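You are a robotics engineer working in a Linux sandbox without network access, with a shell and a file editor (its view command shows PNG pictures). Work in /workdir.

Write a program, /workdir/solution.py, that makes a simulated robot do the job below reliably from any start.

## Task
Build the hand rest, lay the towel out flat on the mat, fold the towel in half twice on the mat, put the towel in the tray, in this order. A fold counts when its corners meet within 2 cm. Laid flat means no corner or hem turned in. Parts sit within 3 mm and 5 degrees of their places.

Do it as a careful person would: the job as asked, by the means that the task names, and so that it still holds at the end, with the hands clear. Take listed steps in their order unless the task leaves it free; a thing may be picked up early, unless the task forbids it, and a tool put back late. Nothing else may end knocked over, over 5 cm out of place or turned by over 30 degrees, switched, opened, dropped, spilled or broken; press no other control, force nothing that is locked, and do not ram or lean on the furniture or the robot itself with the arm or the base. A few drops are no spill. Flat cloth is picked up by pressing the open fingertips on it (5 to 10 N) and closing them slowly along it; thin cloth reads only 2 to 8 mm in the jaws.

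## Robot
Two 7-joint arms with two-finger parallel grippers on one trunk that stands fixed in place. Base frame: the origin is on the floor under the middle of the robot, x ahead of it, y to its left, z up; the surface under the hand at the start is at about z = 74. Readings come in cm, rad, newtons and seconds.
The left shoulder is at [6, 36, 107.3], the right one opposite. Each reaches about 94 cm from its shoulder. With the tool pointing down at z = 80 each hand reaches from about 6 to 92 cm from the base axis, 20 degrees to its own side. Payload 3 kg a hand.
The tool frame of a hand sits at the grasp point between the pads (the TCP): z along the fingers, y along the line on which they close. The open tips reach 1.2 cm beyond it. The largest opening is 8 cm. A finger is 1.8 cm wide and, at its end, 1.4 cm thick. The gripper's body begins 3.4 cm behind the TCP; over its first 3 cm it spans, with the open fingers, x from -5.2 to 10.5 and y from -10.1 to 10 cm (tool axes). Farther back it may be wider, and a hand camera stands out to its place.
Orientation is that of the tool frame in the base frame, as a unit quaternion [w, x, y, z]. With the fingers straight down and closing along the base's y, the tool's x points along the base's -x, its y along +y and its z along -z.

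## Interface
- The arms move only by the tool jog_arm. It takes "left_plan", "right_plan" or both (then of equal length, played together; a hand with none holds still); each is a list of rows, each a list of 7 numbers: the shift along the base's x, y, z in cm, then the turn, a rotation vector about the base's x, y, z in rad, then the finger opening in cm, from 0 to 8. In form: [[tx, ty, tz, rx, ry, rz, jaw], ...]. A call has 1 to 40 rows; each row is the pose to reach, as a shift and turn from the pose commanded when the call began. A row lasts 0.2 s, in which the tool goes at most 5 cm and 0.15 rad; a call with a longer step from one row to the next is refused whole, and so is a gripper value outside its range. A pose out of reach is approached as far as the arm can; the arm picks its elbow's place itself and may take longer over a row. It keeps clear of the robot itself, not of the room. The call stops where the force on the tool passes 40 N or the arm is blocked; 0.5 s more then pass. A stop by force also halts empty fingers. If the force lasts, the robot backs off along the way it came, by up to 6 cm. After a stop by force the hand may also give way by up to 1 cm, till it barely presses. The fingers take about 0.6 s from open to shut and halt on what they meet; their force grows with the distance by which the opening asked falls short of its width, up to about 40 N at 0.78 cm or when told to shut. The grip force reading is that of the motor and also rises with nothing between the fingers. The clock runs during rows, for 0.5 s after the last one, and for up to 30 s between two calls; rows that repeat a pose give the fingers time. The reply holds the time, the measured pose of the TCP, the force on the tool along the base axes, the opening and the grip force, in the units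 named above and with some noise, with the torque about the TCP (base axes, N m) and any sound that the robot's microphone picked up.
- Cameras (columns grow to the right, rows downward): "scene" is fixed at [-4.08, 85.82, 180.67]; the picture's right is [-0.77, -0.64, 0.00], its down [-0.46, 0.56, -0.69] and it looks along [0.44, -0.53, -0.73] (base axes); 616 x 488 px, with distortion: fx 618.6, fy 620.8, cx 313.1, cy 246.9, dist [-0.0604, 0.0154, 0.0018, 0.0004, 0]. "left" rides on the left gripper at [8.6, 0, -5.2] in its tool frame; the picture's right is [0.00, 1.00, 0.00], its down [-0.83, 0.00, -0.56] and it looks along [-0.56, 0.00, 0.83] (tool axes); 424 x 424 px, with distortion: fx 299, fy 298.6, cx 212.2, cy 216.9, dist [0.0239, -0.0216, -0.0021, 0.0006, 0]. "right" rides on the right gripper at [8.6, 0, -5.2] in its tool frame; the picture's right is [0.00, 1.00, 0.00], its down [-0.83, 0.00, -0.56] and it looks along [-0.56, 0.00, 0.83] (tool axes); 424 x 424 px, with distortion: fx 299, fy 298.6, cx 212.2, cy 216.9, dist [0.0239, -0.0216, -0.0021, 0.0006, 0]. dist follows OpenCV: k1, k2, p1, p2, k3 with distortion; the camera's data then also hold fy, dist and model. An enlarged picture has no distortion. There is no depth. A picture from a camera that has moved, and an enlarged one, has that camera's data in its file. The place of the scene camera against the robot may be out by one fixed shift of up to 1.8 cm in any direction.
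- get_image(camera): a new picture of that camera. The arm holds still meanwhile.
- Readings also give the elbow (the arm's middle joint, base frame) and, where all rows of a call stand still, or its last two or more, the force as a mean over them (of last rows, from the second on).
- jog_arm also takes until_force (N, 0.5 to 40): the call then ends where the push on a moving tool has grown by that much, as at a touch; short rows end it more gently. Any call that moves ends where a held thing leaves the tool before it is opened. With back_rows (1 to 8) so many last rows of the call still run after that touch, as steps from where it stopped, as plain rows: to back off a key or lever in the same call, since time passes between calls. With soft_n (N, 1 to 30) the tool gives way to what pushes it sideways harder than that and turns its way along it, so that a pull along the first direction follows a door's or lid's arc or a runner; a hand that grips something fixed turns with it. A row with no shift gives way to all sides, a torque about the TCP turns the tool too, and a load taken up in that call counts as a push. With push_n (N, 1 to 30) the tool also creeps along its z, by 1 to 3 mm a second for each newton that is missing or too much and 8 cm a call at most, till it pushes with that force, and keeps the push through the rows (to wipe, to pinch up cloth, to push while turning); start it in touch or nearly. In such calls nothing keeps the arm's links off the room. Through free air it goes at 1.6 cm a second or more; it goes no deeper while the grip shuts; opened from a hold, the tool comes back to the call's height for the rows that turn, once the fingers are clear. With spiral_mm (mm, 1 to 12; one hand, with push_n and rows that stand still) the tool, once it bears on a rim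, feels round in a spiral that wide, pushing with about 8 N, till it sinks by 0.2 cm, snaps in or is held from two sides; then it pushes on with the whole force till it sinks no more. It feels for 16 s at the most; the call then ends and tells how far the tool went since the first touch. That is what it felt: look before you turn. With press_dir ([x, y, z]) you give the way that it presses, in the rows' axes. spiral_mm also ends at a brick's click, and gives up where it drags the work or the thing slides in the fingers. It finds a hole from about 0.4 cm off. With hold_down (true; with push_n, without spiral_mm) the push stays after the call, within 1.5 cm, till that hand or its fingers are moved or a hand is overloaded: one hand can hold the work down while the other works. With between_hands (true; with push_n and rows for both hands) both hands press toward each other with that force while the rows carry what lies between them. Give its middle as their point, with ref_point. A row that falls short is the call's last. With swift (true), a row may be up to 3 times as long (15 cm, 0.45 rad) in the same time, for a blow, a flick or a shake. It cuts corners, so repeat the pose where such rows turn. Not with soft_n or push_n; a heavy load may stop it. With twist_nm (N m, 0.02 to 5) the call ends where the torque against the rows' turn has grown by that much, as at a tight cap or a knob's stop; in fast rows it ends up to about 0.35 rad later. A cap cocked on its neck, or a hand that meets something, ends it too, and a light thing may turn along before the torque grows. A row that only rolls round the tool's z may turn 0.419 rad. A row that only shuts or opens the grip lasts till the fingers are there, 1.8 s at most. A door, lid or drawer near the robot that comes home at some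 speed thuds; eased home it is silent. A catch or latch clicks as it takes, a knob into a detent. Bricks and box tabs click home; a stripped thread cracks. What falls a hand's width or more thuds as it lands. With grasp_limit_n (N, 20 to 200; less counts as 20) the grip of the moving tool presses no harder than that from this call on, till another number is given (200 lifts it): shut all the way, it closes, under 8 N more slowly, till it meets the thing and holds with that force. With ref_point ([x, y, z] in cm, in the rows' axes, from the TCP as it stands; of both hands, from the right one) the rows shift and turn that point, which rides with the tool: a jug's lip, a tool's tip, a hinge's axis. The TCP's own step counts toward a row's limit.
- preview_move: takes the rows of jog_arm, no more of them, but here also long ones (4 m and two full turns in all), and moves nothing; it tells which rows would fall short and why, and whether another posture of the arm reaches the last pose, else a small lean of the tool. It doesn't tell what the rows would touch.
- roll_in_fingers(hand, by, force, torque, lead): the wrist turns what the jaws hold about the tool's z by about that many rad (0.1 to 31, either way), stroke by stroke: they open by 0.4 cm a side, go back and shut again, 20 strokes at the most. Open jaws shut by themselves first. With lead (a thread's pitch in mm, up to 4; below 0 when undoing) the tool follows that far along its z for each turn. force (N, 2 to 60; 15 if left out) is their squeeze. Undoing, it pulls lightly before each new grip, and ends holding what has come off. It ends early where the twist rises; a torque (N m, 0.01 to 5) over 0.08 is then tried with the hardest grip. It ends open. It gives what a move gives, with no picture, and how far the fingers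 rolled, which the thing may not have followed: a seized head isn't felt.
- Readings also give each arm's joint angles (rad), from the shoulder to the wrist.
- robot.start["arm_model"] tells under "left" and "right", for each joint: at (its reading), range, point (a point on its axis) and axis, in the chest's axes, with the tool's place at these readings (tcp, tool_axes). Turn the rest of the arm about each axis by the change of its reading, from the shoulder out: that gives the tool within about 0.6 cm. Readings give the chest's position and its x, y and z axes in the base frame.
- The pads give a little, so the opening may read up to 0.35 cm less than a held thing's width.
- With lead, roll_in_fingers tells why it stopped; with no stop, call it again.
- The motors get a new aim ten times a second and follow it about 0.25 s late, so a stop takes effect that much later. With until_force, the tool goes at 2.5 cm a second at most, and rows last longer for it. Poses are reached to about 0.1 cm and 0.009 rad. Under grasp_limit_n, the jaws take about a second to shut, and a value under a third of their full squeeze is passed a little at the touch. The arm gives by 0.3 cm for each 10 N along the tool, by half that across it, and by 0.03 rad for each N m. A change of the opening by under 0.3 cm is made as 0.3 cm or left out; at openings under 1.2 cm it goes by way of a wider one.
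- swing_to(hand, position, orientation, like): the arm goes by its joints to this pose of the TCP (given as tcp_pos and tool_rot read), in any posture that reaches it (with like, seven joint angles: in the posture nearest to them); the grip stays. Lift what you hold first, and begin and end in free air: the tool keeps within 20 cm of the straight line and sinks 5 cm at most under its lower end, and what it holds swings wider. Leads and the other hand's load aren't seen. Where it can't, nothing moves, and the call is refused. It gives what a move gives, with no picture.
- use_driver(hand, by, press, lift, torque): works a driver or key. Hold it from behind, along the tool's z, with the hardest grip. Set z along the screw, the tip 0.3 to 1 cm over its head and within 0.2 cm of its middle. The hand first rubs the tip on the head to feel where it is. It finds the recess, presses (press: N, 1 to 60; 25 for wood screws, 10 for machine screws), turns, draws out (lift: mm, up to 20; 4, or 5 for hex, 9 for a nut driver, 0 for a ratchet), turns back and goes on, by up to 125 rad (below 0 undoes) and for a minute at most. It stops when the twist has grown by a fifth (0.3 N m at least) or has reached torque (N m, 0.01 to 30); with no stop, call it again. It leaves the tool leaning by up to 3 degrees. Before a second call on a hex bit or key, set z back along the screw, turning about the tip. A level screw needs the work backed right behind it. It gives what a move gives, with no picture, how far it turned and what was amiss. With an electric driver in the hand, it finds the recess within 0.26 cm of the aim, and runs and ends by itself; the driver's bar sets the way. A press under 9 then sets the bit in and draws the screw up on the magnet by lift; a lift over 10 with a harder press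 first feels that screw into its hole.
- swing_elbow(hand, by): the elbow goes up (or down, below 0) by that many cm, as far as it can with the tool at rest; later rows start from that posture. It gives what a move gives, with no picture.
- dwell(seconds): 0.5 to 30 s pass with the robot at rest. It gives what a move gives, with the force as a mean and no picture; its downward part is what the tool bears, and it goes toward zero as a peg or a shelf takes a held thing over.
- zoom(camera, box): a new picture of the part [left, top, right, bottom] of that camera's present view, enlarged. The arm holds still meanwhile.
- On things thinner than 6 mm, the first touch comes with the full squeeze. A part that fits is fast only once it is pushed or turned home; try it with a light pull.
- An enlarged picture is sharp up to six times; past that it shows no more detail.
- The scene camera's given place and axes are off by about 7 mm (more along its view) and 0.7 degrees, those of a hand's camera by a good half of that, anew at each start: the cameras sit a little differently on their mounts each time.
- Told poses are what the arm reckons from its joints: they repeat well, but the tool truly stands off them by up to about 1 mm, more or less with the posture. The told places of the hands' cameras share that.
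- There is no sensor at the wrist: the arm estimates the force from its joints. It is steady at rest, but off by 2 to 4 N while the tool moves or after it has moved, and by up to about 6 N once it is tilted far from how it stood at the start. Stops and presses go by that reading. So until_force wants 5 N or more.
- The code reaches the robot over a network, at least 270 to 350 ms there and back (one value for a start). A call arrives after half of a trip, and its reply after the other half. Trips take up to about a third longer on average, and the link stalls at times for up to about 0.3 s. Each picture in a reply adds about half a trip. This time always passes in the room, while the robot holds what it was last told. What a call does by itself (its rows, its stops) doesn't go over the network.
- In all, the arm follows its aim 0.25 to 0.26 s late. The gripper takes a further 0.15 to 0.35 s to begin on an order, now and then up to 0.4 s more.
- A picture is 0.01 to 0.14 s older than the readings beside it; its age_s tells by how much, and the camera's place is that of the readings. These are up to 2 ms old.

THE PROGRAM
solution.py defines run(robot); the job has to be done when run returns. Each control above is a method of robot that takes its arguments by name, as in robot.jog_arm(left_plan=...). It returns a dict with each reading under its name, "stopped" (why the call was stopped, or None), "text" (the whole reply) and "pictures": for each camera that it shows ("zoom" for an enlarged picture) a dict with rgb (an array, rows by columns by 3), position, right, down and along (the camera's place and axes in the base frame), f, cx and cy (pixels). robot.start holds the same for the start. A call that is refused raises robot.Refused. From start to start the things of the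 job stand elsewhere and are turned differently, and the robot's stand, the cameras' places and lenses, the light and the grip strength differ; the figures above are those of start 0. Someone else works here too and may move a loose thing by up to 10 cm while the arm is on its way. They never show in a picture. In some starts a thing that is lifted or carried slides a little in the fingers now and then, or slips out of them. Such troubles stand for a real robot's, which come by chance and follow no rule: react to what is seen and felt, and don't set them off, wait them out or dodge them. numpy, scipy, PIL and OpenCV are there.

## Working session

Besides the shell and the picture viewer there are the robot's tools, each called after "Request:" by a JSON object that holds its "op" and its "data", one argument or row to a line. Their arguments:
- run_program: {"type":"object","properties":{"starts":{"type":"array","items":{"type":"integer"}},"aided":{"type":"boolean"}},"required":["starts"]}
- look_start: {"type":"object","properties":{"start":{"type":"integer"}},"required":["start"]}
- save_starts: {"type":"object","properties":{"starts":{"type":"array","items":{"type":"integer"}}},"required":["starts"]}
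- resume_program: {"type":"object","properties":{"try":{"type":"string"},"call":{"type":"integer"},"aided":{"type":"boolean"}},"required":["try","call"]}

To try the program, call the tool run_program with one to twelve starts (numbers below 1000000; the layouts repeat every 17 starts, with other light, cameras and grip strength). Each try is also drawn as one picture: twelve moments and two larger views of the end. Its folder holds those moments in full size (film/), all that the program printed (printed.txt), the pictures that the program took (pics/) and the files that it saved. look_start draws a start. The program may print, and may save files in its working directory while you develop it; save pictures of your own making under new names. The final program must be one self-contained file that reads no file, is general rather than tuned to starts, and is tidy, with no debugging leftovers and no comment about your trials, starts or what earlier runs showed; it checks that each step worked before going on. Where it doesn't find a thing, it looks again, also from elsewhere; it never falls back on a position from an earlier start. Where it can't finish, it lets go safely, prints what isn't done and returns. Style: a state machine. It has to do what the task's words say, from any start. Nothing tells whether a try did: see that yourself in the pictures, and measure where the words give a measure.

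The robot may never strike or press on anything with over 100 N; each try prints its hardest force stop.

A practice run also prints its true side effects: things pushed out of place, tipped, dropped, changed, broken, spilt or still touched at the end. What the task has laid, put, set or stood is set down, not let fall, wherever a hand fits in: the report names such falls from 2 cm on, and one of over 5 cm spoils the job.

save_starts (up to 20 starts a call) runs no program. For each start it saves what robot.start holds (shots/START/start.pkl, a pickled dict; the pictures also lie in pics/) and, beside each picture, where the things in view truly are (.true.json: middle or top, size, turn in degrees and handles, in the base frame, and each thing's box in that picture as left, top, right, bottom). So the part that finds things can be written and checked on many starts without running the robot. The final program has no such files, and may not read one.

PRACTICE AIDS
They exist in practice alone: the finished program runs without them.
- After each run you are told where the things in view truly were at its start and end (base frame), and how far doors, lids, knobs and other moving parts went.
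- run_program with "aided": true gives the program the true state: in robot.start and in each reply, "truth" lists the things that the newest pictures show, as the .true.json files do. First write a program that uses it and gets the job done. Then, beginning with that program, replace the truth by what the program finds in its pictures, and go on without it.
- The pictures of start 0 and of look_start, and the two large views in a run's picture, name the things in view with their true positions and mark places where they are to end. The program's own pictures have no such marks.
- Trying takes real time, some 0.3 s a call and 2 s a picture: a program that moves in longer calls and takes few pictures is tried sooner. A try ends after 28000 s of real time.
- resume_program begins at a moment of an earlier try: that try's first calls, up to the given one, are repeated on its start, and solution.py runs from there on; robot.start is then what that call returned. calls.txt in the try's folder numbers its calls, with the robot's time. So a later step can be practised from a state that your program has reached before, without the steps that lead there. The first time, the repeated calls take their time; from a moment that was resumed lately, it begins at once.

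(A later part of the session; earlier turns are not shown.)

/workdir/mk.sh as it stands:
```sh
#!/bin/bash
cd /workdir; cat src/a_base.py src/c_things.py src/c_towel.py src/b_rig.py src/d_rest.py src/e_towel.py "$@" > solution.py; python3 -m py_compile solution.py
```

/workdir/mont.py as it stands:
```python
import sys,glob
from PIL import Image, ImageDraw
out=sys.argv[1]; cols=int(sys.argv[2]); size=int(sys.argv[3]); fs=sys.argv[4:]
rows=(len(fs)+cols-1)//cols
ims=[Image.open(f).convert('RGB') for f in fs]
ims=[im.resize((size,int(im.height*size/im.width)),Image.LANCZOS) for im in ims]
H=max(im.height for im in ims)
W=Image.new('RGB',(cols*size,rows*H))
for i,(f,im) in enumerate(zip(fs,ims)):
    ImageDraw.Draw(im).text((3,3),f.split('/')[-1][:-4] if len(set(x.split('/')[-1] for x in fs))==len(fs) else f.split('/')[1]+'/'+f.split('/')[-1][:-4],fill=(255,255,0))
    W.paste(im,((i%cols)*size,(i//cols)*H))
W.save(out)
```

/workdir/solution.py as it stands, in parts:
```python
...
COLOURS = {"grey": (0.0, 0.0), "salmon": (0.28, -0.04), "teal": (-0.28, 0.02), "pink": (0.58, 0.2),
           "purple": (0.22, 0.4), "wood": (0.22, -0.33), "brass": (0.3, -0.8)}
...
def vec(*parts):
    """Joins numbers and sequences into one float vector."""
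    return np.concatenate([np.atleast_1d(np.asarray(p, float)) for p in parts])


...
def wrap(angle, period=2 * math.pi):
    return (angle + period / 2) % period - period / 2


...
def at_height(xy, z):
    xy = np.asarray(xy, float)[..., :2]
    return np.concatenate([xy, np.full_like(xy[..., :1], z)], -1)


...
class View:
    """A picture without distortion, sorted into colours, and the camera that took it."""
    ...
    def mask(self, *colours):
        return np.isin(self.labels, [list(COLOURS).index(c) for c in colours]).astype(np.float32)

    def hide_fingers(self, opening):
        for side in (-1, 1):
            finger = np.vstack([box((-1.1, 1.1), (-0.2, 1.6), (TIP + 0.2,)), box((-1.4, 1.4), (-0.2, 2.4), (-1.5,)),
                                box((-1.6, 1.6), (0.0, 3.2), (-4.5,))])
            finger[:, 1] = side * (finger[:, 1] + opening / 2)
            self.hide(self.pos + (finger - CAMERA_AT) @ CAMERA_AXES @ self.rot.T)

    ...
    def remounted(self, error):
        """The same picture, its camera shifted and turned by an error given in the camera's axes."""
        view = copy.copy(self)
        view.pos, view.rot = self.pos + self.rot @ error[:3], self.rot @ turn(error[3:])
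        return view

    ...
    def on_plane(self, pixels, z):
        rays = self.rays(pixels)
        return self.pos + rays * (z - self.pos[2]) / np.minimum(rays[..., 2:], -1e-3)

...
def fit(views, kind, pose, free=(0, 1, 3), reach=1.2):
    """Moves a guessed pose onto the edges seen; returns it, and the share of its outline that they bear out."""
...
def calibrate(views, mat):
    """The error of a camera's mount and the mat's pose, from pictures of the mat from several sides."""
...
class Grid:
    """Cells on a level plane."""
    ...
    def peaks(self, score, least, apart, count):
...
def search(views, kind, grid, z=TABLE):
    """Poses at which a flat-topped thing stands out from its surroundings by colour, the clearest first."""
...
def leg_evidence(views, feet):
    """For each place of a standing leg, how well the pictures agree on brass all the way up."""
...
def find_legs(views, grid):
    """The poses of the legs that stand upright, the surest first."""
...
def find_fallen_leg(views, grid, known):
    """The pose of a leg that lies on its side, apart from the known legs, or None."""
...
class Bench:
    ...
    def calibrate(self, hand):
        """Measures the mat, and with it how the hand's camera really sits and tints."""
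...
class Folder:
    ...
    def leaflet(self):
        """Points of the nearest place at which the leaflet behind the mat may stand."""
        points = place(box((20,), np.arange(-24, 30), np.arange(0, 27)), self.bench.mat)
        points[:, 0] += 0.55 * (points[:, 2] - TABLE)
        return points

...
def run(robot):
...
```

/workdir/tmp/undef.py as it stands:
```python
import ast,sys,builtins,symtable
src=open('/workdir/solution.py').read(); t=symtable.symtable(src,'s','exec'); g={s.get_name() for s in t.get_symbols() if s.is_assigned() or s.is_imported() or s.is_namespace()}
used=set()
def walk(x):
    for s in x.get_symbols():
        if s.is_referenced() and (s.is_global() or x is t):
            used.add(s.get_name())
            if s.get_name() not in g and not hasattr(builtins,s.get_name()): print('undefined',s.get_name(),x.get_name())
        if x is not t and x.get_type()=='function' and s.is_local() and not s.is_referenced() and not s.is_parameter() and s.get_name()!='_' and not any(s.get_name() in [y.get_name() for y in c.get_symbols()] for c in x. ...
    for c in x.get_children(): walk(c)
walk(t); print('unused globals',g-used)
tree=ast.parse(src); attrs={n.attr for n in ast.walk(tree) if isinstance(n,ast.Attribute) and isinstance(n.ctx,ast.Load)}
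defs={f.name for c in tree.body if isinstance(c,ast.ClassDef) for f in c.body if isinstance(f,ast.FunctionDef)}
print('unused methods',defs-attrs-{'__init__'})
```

View /workdir/tmp/a.png

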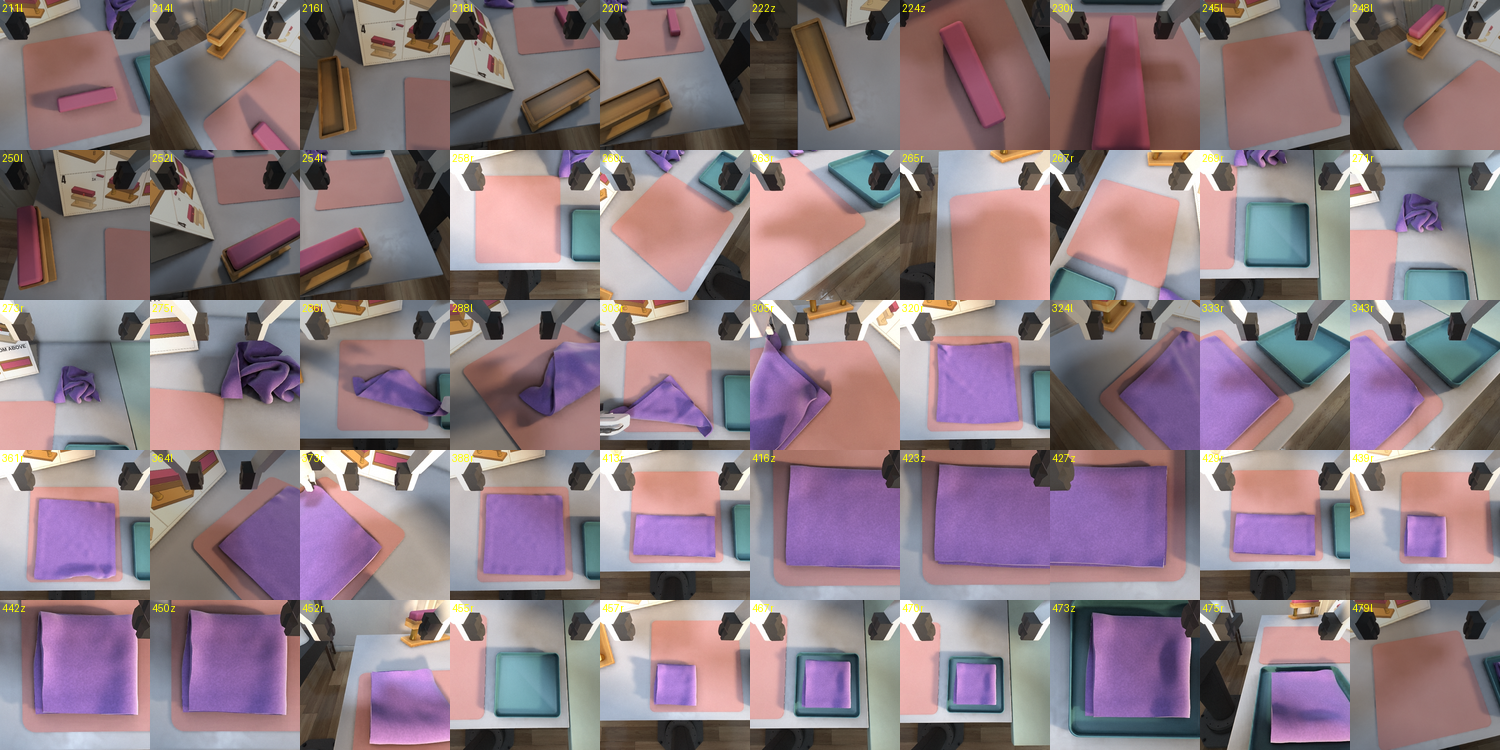

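```bash
cd /workdir && awk '{printf "%s:%s:%s ", $1, int($2), substr($4,1,2)}' runs/051_start120/calls.txt | cut -c220-2300; echo; grep -B3 -A3 "passed its limit at 44" runs/04[45]_start*/log.txt | cut -c1-200; for d in runs/04[45]_start*; do awk '/^[a-z_]+ [0-9]+ /{st=$1} /passed its limit/{print st, $6, $7}' $d/log.txt; done | awk '{print $1}' | sort | uniq -c
```

```text
27:49:jo 28:50:zo 29:53:jo 30:53:zo 31:55:jo 32:56:jo 33:58:jo 34:62:jo 35:64:sw 36:68:jo 37:68:ge 38:71:jo 39:71:ge 40:73:jo 41:74:ge 42:78:jo 43:78:ge 44:80:jo 45:80:ge 46:87:jo 47:88:zo 48:92:jo 49:93:jo 50:94:ge 51:97:jo 52:99:jo 53:105:jo 54:107:jo 55:109:jo 56:110:jo 57:112:jo 58:116:jo 59:123:sw 60:127:jo 61:127:ge 62:130:jo 63:130:ge 64:133:jo 65:133:ge 66:137:jo 67:137:ge 68:139:jo 69:139:ge 70:146:jo 71:146:zo 72:150:jo 73:151:jo 74:152:ge 75:155:jo 76:157:jo 77:163:jo 78:165:jo 79:166:jo 80:168:jo 81:170:jo 82:173:jo 83:179:sw 84:183:jo 85:183:ge 86:187:jo 87:187:ge 88:189:jo 89:190:ge 90:194:jo 91:194:ge 92:196:jo 93:196:ge 94:202:jo 95:203:zo 96:206:jo 97:206:zo 98:211:jo 99:211:zo 100:214:jo 101:215:jo 102:216:ge 103:219:jo 104:220:jo 105:225:jo 106:226:jo 107:227:jo 108:229:jo 109:231:jo 110:232:jo 111:234:jo 112:237:jo 113:237:ge 114:241:jo 115:241:ge 116:244:jo 117:244:ge 118:248:jo 119:248:ge 120:250:jo 121:250:ge 122:257:jo 123:257:zo 124:260:jo 125:260:zo 126:264:jo 127:264:zo 128:267:jo 129:268:jo 130:269:jo 131:270:jo 132:270:ge 133:273:jo 134:275:jo 135:280:jo 136:281:jo 137:283:jo 138:287:jo 139:288:jo 140:290:jo 141:291:jo 142:295:jo 143:297:sw 144:301:jo 145:301:ge 146:305:jo 147:305:ge 148:307:jo 149:308:ge 150:312:jo 151:312:ge 152:314:jo 153:314:ge 154:321:jo 155:321:zo 156:325:jo 157:326:zo 158:328:jo 159:331:jo 160:332:jo 161:333:jo 162:333:ge 163:336:jo 164:338:jo 165:345:jo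 166:346:jo 167:348:jo 168:353:jo 169:355:jo 170:357:jo 171:358:jo 172:364:jo 173:370:sw 174:373:jo 175:374:ge 176:377:jo 177:377:ge 178:379:jo 179:380:ge 180:383:jo 181:384:ge 182:386:jo 183:386:ge 184:391:jo 185:391:zo 186:396:jo 187:396:zo 188:398:jo 189:400:jo 190:401:jo 191:402:jo 192:402:ge 193:405:jo 194:407:jo 195:415:jo 196:416:jo 197:417:jo 198:418:jo 199:420:jo 200:421:jo 201:423:jo 202:424:jo 203:429:jo 204:436:sw 205:440:jo 206:440:ge 207:443:jo 208:443:ge 209:445:jo 210:446:ge 211:450:jo 212:450:ge 213:452:jo 214:452:ge 215:457:jo 216:459:sw 217:462:jo 218:462:ge 219:465:jo 220:465:ge 221:468:jo 222:468:ge 223:472:jo 224:472:ge 22

runs/044_start5/log.txt-  48 measure cushion [55.22 40.68 74.    1.63  0.  ] 1.0 err [0.12 0.08 0.  ] 0.3 tilt 0
runs/044_start5/log.txt-  53 again cushion [55.23 40.85 74.    1.63  0.  ] 1.0 err [0.13 0.25 0.  ] 0.3 tilt 0
runs/044_start5/log.txt-  55 grip cushion [0. 0. 0.] 4.35 
runs/044_start5/log.txt:   STOP 56 stopped in row 19 (left hand): the force on the tool passed its limit at 44 N (the readings are from after the
runs/044_start5/log.txt:SETBACK 56 stopped in row 19 (left hand): the force on the tool passed its limit at 44 N (the readings are from after the stop); the commanded pose is now the measured one
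runs/044_start5/log.txt-recover 56 110.7 q3 0.333 -0.199
runs/044_start5/log.txt-survey 59 118.4 q3 -0.016 -0.197
runs/044_start5/log.txt-  69 found cushion [49.38 23.14 74.26  1.65  0.  ]  err [0.08 0.04 0.06] -0.2 tilt 0
      4 fold_twice
      3 stage
     24 stow
      7 take_pair
```

```bash
cd /workdir && f=$(ls runs/051_start120/pics/*.png | awk -F/ '{split($NF,a,"_"); if (a[1]>=16 && a[1]<=52) print}' | sort -V | head -10); python3 mont.py tmp/a.png 5 310 $f
```

```text
(no output)
```

View /workdir/tmp/a.png

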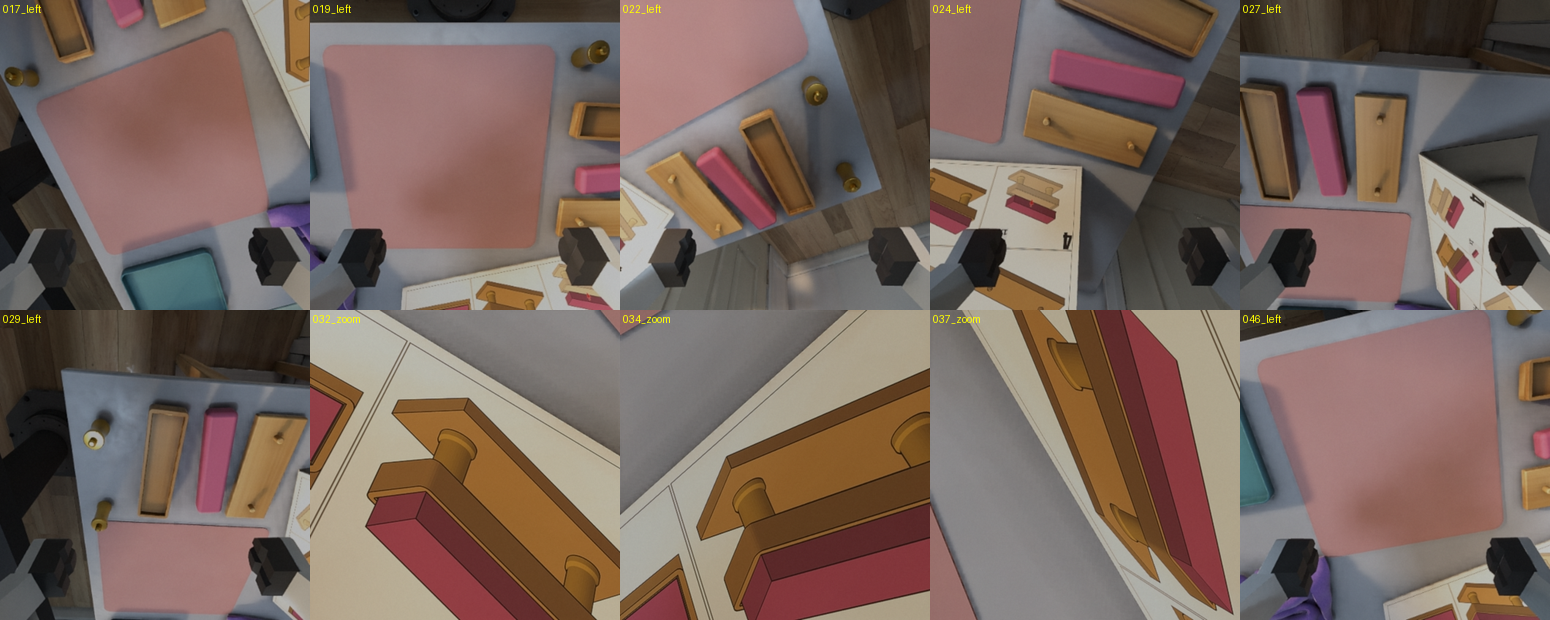

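```bash
cd /workdir
cat > tmp/off.py <<'E'
import sys,glob,json,re,importlib.util,numpy as np
from PIL import Image
spec=importlib.util.spec_from_file_location('S','/workdir/solution.py'); S=importlib.util.module_from_spec(spec); sys.modules['S']=S; spec.loader.exec_module(S)
np.set_printoptions(precision=2,suppress=True,linewidth=200)
def pic(p):
    j=json.load(open(p[:-3]+'json')); j['rgb']=np.array(Image.open(p).convert('RGB')); return j
def load(d):
    ps=sorted(glob.glob(f'/workdir/runs/{d}/pics/*.png'),key=lambda p:int(p.split('/')[-1].split('_')[0]))
    ps=[p for p in ps if int(p.split('/')[-1].split('_')[0])>3]
    cal=ps[:5]; cast=np.array(S.USUAL_CAST)
    def V(p,cast):
        v=S.View(pic(p),cast); v.hide_fingers(8.0); return v
    v0=V(cal[0],cast); c=v0.on_plane([212,216],74.2)
    g=S.search([v0],S.MAT,S.Grid(c[:2]-40,c[:2]+40,1.0))[0]; mat=S.vec(g[:3],S.wrap(g[3],np.pi/2))
    cast=cast+np.median(v0.chroma[v0.mask('salmon')>0],0)-S.COLOURS['salmon']
    mount,mat,miss=S.calibrate([V(p,cast) for p in cal],mat)
    surveys=[]; run=[]
    for p in ps[5:]:
        if p.endswith('_left.png') and json.load(open(p[:-3]+'json'))['position'][2]>100:
            run.append(p)
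            if len(run)==5: surveys.append(run); run=[]
        else: run=[]
        if p.endswith('_right.png'): break
    return mat,cast,[(r,lambda r=r:[V(p,cast).remounted(mount) for p in r]) for r in surveys]
if __name__=='__main__':
    mat,cast,sv=load(sys.argv[1]); print(mat,cast)
    grid=S.Grid(mat[:2]+(-20,-22),mat[:2]+(34,46),0.4)
    views=sv[0][1]()
    for z in (74,75.4):
        score=S.ndimage.gaussian_filter(S.leg_evidence(views,S.at_height(grid.xy,z)),0.5/grid.cell)
        for i in grid.peaks(score,0.2,2.4,5): print(z,grid.xy[i],round(score[i],2),*S.fit(views,S.LEG,S.vec(grid.xy[i],z,0),range(3)))
    legs=S.find_legs(views,grid); print(legs,S.find_fallen_leg(views,grid,legs))
    pal=np.array([(128,128,128),(250,160,140),(0,160,160),(255,60,140),(140,60,200),(150,100,40),(255,230,0)],np.uint8)
    Image.fromarray(np.hstack([pal[v.labels] for v in views])).resize((1590,318),Image.NEAREST).save('/workdir/tmp/a.png')
E
python3 tmp/off.py 051_start120
```

```text
[53.47 -2.47 74.    0.  ] [-0.01  0.03]
74 [79.87  6.33] 0.83 [79.39  6.32 76.22  0.    0.  ] 0.078125
74 [37.47 19.13] 0.78 [37.25 18.72 74.04  0.    0.  ] 0.8443579766536965
74 [79.47  8.73] 0.67 [78.36  9.67 74.06  0.    0.  ] 0.09302325581395349
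74 [37.47 35.13] 0.64 [37.45 34.67 74.    0.    0.  ] 0.6
74 [81.47 10.73] 0.59 [82.93 11.25 73.14  0.    0.  ] 0.09913793103448276
75.4 [79.47  7.13] 0.86 [79.37  6.31 76.21  0.    0.  ] 0.08290155440414508
75.4 [79.07  9.53] 0.78 [78.34  9.8  76.    0.    0.  ] 0.12589928057553956
75.4 [37.47 19.53] 0.75 [37.25 18.72 74.04  0.    0.  ] 0.8443579766536965
75.4 [80.27 11.93] 0.58 [80.91 12.03 75.61  0.    0.  ] 0.11946902654867257
75.4 [81.87  6.73] 0.52 [80.95  6.48 74.22  0.    0.  ] 0.13306451612903225
[array([37.25, 18.72, 74.04,  0.  ,  0.  ])] [78.85  7.82 76.03  4.96 -0.43]
```

View /workdir/tmp/a.png

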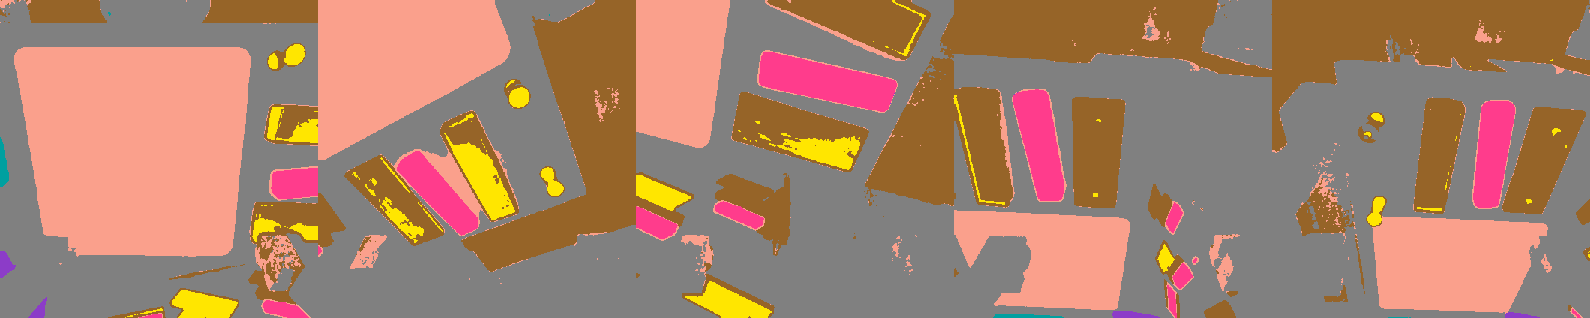

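```bash
cd /workdir; wc -l src/*.py; cat final.sh; cat tmp/off.py
```

```text
  189 src/a_base.py
  204 src/b_rig.py
  251 src/c_things.py
  166 src/c_towel.py
  378 src/d_rest.py
  559 src/e_towel.py
   37 src/f_main.py
 1784 total
#!/bin/bash
cd /workdir; ./mk.sh src/f_main.py; python3 - <<'P'
import re
s=open('solution.py').read()
s=re.sub(r'\n    def note\(self, \*a\):\n        pass\n','',s)
s=''.join(l for l in s.splitlines(True) if 'self.note(' not in l)
s=re.sub(r'\n{2,}(# -{60})',r'\n\n\n\1',s).rstrip()+'\n'
s=re.sub(r'        (\w+) = (.*)\n        return \1\n',r'        return \2\n',s)
open('solution.py','w').write(s)
for k,l in enumerate(s.splitlines(),1):
    if len(l)>120: print('long',k,len(l),l.strip()[:70])
P
python3 -m py_compile solution.py; python3 tmp/undef.py | grep -v "unused local"; wc -l solution.py; grep -nE "note|\bV\[|V\.get" solution.py
import sys,glob,json,re,importlib.util,numpy as np
from PIL import Image
spec=importlib.util.spec_from_file_location('S','/workdir/solution.py'); S=importlib.util.module_from_spec(spec); sys.modules['S']=S; spec.loader.exec_module(S)
np.set_printoptions(precision=2,suppress=True,linewidth=200)
def pic(p):
    j=json.load(open(p[:-3]+'json')); j['rgb']=np.array(Image.open(p).convert('RGB')); return j
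def load(d):
    ps=sorted(glob.glob(f'/workdir/runs/{d}/pics/*.png'),key=lambda p:int(p.split('/')[-1].split('_')[0]))
    ps=[p for p in ps if int(p.split('/')[-1].split('_')[0])>3]
    cal=ps[:5]; cast=np.array(S.USUAL_CAST)
    def V(p,cast):
        v=S.View(pic(p),cast); v.hide_fingers(8.0); return v
    v0=V(cal[0],cast); c=v0.on_plane([212,216],74.2)
    g=S.search([v0],S.MAT,S.Grid(c[:2]-40,c[:2]+40,1.0))[0]; mat=S.vec(g[:3],S.wrap(g[3],np.pi/2))
    cast=cast+np.median(v0.chroma[v0.mask('salmon')>0],0)-S.COLOURS['salmon']
    mount,mat,miss=S.calibrate([V(p,cast) for p in cal],mat)
    surveys=[]; run=[]
    for p in ps[5:]:
        if p.endswith('_left.png') and json.load(open(p[:-3]+'json'))['position'][2]>100:
            run.append(p)
            if len(run)==5: surveys.append(run); run=[]
        else: run=[]
        if p.endswith('_right.png'): break
    return mat,cast,[(r,lambda r=r:[V(p,cast).remounted(mount) for p in r]) for r in surveys]
if __name__=='__main__':
    mat,cast,sv=load(sys.argv[1]); print(mat,cast)
    grid=S.Grid(mat[:2]+(-20,-22),mat[:2]+(34,46),0.4)
    views=sv[0][1]()
    for z in (74,75.4):
        score=S.ndimage.gaussian_filter(S.leg_evidence(views,S.at_height(grid.xy,z)),0.5/grid.cell)
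        for i in grid.peaks(score,0.2,2.4,5): print(z,grid.xy[i],round(score[i],2),*S.fit(views,S.LEG,S.vec(grid.xy[i],z,0),range(3)))
    legs=S.find_legs(views,grid); print(legs,S.find_fallen_leg(views,grid,legs))
    pal=np.array([(128,128,128),(250,160,140),(0,160,160),(255,60,140),(140,60,200),(150,100,40),(255,230,0)],np.uint8)
    Image.fromarray(np.hstack([pal[v.labels] for v in views])).resize((1590,318),Image.NEAREST).save('/workdir/tmp/a.png')
```

```bash
cd /workdir; cat src/c_things.py
```

```text
# ---------------------------------------------------------------- finding rigid things

def ring(length, width, radius, z):
    """The outline of a rectangle with round corners."""
    angles = np.linspace(0, math.pi / 2, 7)
    corner = np.c_[length / 2 - radius + radius * np.cos(angles), width / 2 - radius + radius * np.sin(angles)]
    return at_height(np.vstack([corner * s for s in ((1, 1), (-1, 1), (-1, -1), (1, -1))]), z)


def slab(length, width, radius, low, high):
    return np.vstack([ring(length, width, radius, low), ring(length, width, radius, high)])


def turned(*profile):
    """The convex pieces of a round thing, from its (height, radius) profile."""
    rings = [ring(2 * r, 2 * r, r, z) for z, r in profile]
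    return [np.vstack(pair) for pair in zip(rings, rings[1:])]


@dataclass(eq=False)
class Kind:
    name: str
    colours: tuple
    length: float
    width: float
    height: float
    solids: list


MAT = Kind("mat", ("salmon",), 36.0, 35.0, 0.2, [slab(36.0, 35.0, 2.0, 0.1, 0.2)])
TRAY = Kind("tray", ("teal",), 20.5, 20.5, 2.2, [np.vstack([ring(19.9, 19.9, 1.5, 0), ring(20.5, 20.5, 1.8, 2.2)])])
FOOT = Kind("foot", ("wood", "brass"), 20.0, 7.5, 1.4, [slab(20.0, 7.5, 0.2, 0, 1.4)])
CRADLE = Kind("cradle", ("wood", "brass"), 20.0, 5.6, 2.6, [slab(20.0, 5.6, 0.3, 0, 2.6)])
CUSHION = Kind("cushion", ("pink",), 18.6, 4.4, 3.0,
               [np.vstack([slab(18.6, 4.4, 0.6, 0.3, 2.5), slab(17.8, 3.6, 0.3, 0, 3.0)])])
LEG = Kind("leg", ("brass",), 2.6, 2.6, 5.0,
           turned((0, 1.3), (0.9, 1.1), (4.0, 1.1), (4.5, 1.3), (5.0, 1.3)) + turned((5.0, 0.45), (6.2, 0.4)))
FALLEN_LEG = Kind("fallen leg", ("brass",), 6.2, 2.6, 2.6,
                  [(solid - vec(0, 0, 2.9)) @ turn([0, -math.pi / 2, 0]) + vec(0, 0, 1.3) for solid in LEG.solids])
MAT_TOP = TABLE + MAT.height
TRAY_FLOOR = TABLE + 0.4

# Where the parts belong, seen from the foot.
LEG_SEATS = [vec(side * 6.8, 0, FOOT.height, 0) for side in (-1, 1)]
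CRADLE_SEAT = vec(0, 0, FOOT.height + LEG.height, 0)
CUSHION_SEAT = CRADLE_SEAT + vec(0, 0, 1.8, 0)
FRAME = Kind("frame", ("wood", "brass"), 20.0, 5.6, CRADLE_SEAT[2] + CRADLE.height,
             FOOT.solids + [place(CRADLE.solids[0], CRADLE_SEAT)])


def silhouette(view, kind, pose):
    """Points of the thing that make its outline in the picture, and the outward directions there."""
    pixels = [view.project(place(solid, pose)).astype(np.float32) for solid in kind.solids]
    hulls = [cv2.convexHull(p, returnPoints=False)[:, 0] for p in pixels]
    points, normals = [], []
    for k, (solid, hull) in enumerate(zip(kind.solids, hulls)):
        corners = solid[np.append(hull, hull[0])]
        run = np.append(0, np.cumsum(np.linalg.norm(np.diff(corners, axis=0), axis=1)))
        along = np.arange(0.1, run[-1], max(0.25, run[-1] / 200))
        own = np.stack([np.interp(along, run, c) for c in corners.T], -1)
        side = np.diff(view.project(place(corners, pose)), axis=0)[np.searchsorted(run, along) - 1]
        out = unit(np.c_[side[:, 1], -side[:, 0]])
        outside = view.project(place(own, pose)) + out
        keep = np.ones(len(own), bool)
        for other in set(range(len(hulls))) - {k}:
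            keep &= [cv2.pointPolygonTest(pixels[other][hulls[other]], tuple(p), False) < 0 for p in outside]
        points.append(own[keep])
        normals.append(out[keep])
    return np.vstack(points), np.vstack(normals)


class Edges:
    """Where the thing's colour really ends in one picture, within reach of the outline of a guessed pose."""

    def __init__(self, view, kind, pose, reach):
        points, normals = silhouette(view, kind, pose)
        scale = view.f[0] / view.depth(place(points, pose))
        pixels = view.project(place(points, pose))
        steps = np.arange(-reach - 0.3, reach + 0.31, 0.05)
        lines = pixels[:, None] + normals[:, None] * (steps * scale[:, None])[..., None]
        profile = view.pick(view.mask(*kind.colours), lines)
        seen = ~np.isnan(profile).any(1)
        fall = ndimage.correlate1d(np.nan_to_num(profile), [1, 1, 1, 1, 1, 0, 0, 0, -1, -1, -1, -1, -1])[:, 6:-6] / 5
        best = np.argmax(fall - 0.1 * np.abs(steps[6:-6]) / reach, 1)
        found = seen & (fall[np.arange(len(best)), best] > 0.5)
        pixels = pixels + normals * (steps[6:-6][best] * scale)[:, None]
        self.total, self.seen = len(points), int(seen.sum())
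        self.points, self.normals, self.scale = points[found], normals[found], scale[found]
        self.pixels = self.sharpen(view, pixels[found])

    def sharpen(self, view, pixels):
        """Moves rough edge pixels to where half of the colour is the thing's, whatever the shade outside."""
        span = np.maximum(6.0, 0.25 * self.scale)[:, None]
        lines = pixels[:, None] + self.normals[:, None] * (np.linspace(-1, 1, 25) * span)[..., None]
        rgb = np.stack([ndimage.map_coordinates(np.float32(c), lines.T[::-1], order=1, mode="nearest").T
                        for c in cv2.split(view.rgb)], -1)
        inner, outer = rgb[:, :5].mean(1), unit(rgb[:, -5:].mean(1))
        own = inner - outer * (inner * outer).sum(1, keepdims=True)
        share = (rgb * own[:, None]).sum(2) / np.maximum((own * own).sum(1, keepdims=True), 1e-3)
        return pixels + self.normals * span * (2 * np.clip(2 * share - 0.5, 0, 1).mean(1, keepdims=True) - 1)

    def misses(self, view, pose):
        """How far the outline of a pose lies from these edges, in cm."""
        return ((view.project(place(self.points, pose)) - self.pixels) * self.normals).sum(1) / self.scale


def fit(views, kind, pose, free=(0, 1, 3), reach=1.2):
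    """Moves a guessed pose onto the edges seen; returns it, and the share of its outline that they bear out."""
    values = vec(pose, np.zeros(5 - len(pose)), 0.0)
    free = [k for k in free if k < 3 or kind is not LEG] + [5]
    for step in (reach, max(reach / 2, 0.5), 0.5, 0.4):
        edges, before = [Edges(view, kind, values[:5], step) for view in views], values.copy()

        def misses(tried):
            values[free] = tried
            return vec(*(e.misses(view, values[:5]) + values[5] for e, view in zip(edges, views)),
                       0.05 * (values - before), np.full(8, values[5]))

        values[free] = optimize.least_squares(misses, before[free], loss="cauchy", f_scale=step / 3).x
    good = sum((np.abs(e.misses(view, values[:5])) < 0.25).sum() for e, view in zip(edges, views))
    return values[:5], good / max(sum(e.seen for e in edges), 0.25 * sum(e.total for e in edges), 1)


def calibrate(views, mat):
    """The error of a camera's mount and the mat's pose, from pictures of the mat from several sides."""
    values = vec(np.zeros(6), mat[[0, 1, 3]], 0.0)
    for reach in (2.0, 1.0, 0.5, 0.5):
        pose = vec(values[6:8], TABLE, values[8])
        edges = [Edges(view.remounted(values[:6]), MAT, pose, reach) for view in views]

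        def misses(v):
            tried = vec(v[6:8], TABLE, v[8])
            return vec(*(e.misses(view.remounted(v[:6]), tried) + v[9] / e.scale for e, view in zip(edges, views)),
                       v[:3] * 0.2, v[3:6] * 10, v[9] * 0.1)

        result = optimize.least_squares(misses, values, loss="cauchy", f_scale=reach / 5)
        values = result.x
    return values[:6], vec(values[6:8], TABLE, values[8]), float(np.median(np.abs(result.fun)))


class Grid:
    """Cells on a level plane."""

    def __init__(self, low, high, cell):
        self.low, self.cell = np.asarray(low, float), cell
        self.xy = np.stack(np.meshgrid(*(np.arange(a, b, cell) for a, b in zip(low, high)), indexing="ij"), -1)

    def holds(self, point):
        return bool(np.all(point[:2] > self.low) and np.all(point[:2] < self.xy[-1, -1]))

    def colour(self, views, z, *colours):
        """1 where all views that see a cell show one of the colours, 0 where not, NaN where none sees it."""
        return np.fmin.reduce([view.sample(at_height(self.xy, z), *colours) for view in views])

    def peaks(self, score, least, apart, count):
        score, found = score.copy(), []
        while len(found) < count and score.max() > least:
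            index = np.unravel_index(score.argmax(), score.shape)
            found.append(index)
            score[np.linalg.norm(self.xy - self.xy[index], axis=-1) < apart] = -1
        return found


def search(views, kind, grid, z=TABLE):
    """Poses at which a flat-topped thing stands out from its surroundings by colour, the clearest first."""
    top = np.nan_to_num(grid.colour(views, z + kind.height, *kind.colours), nan=0.5).astype(np.float32)
    half = int((math.hypot(kind.length, kind.width) / 2 + 2) / grid.cell)
    offsets = np.moveaxis(np.mgrid[-half:half + 1, -half:half + 1], 0, -1) * grid.cell
    yaws, scores = np.arange(0, math.pi, math.pi / 40), []
    for yaw in yaws:
        beyond = np.maximum(np.abs(offsets @ heading(yaw)) - kind.length / 2,
                            np.abs(offsets @ across(heading(yaw))) - kind.width / 2)
        inside, around = beyond < 0, (beyond >= 0) & (beyond < 1.2)
        kernel = inside / inside.sum() - around / around.sum()
        scores.append(cv2.filter2D(top, -1, kernel, borderType=cv2.BORDER_REPLICATE))
    scores = np.array(scores)
    return [vec(grid.xy[i], z, yaws[scores[(slice(None), *i)].argmax()])
            for i in grid.peaks(scores.max(0), 0.4, kind.length / 2, 3)]


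def find(views, kind, grid, levels=(TABLE,), hints=(), least=0.5):
    """The pose of a thing of this kind that the pictures bear out best, or None."""
    guesses = [*hints, *(guess for z in levels for guess in search(views, kind, grid, z))]
    fits = [fit(views, kind, guess, range(5)) for guess in guesses]
    pose, support = max((f for f in fits if grid.holds(f[0])), key=lambda f: f[1], default=(None, 0))
    return pose if support > least else None


def leg_evidence(views, feet):
    """For each place of a standing leg, how well the pictures agree on brass all the way up."""
    total, weights = 0.0, 0.0
    for view in views:
        column = np.array([view.sample(feet + z * UP, "brass") for z in (0.3, 1.2, 2.5, 3.8, 4.8)])
        seen = (~np.isnan(column)).sum(0)
        slant = np.arccos(unit(view.pos - feet)[..., 2])
        weight = np.clip((slant - 0.25) / 0.25, 0.1, 1.0) * (seen >= 3)
        total, weights = total + weight * np.nansum(column, 0) / np.maximum(seen, 1), weights + weight
    return total / np.maximum(weights, min(1.5, len(views)))


def find_legs(views, grid):
    """The poses of the legs that stand upright, the surest first."""
    fits = []
    for z in (TABLE, TABLE + FOOT.height):
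        score = ndimage.gaussian_filter(leg_evidence(views, at_height(grid.xy, z)), 0.5 / grid.cell)
        fits += [fit(views, LEG, vec(grid.xy[i], z, 0), range(3)) for i in grid.peaks(score, 0.35, 2.4, 3)]
    legs = []
    for pose, support in sorted(fits, key=lambda f: -f[1]):
        if support > 0.45 and all(dist(pose[:2], other[:2]) > 2.4 for other in legs):
            legs.append(pose)
    return legs


def find_fallen_leg(views, grid, known):
    """The pose of a leg that lies on its side, apart from the known legs, or None."""
    cells = np.array([at_height(grid.xy, TABLE + z) for z in np.arange(0.7, 5.0, 0.6)])
    shares = np.array([view.sample(cells, "brass") for view in views])
    brass = np.nansum(shares, 0) / np.maximum((~np.isnan(shares)).sum(0), 2)
    for leg in known:
        brass[:, np.linalg.norm(grid.xy - leg[:2], axis=-1) < 2.2] = 0
    score = ndimage.gaussian_filter(brass, (1, 0.7 / grid.cell, 0.7 / grid.cell))
    fits = []
    for index in grid.peaks(score.max(0), 0.35, 5.0, 2):
        weights = (brass ** 3 * (np.linalg.norm(grid.xy - grid.xy[index], axis=-1) < 4)).ravel()
        middle = np.average(cells.reshape(-1, 3), 0, weights)
        yaw = bearing(np.linalg.eigh(np.cov(cells.reshape(-1, 3)[:, :2].T, aweights=weights))[1][:, 1])
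        fits += [fit(views, FALLEN_LEG, vec(middle[:2] + 0.4 * heading(a), middle[2] - 1.3, a), range(5))
                 for a in (yaw, yaw + math.pi)]
    fits = [f for f in fits if all(dist(f[0][:2], leg[:2]) > 2.4 for leg in known)]
    pose, support = max(fits, key=lambda f: f[1], default=(None, 0))
    return pose if support > 0.3 else None


def top_points(kind, pose):
    """Points spread over the top of a thing, for keeping clear of it."""
    xs, ys = (np.linspace(-size / 2, size / 2, int(size) + 2) for size in (kind.length, kind.width))
    return place(box(xs, ys, [max(solid[:, 2].max() for solid in kind.solids)]), pose)


def hand_clearance(pose, opening, obstacles):
    """The least gap between the upright hand at a pose, or on its way down to it, and the points."""
    local = place(obstacles, invert(pose))
    local[:, 1] = np.abs(local[:, 1])
    gaps = []
    for low, high in (((-1.0, opening / 2, -TIP), (1.0, opening / 2 + 1.6)),
                      ((-1.2, opening / 2, 1.0), (1.2, opening / 2 + 2.8)),
                      ((-4.0, -1, 3.4), (4.0, 10.2)), ((-10.5, -1, 3.4), (0, 2.5))):
        gaps.append(np.maximum((low - local).max(1), (local[:, :2] - high).max(1)).min())
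    return min(gaps)
```

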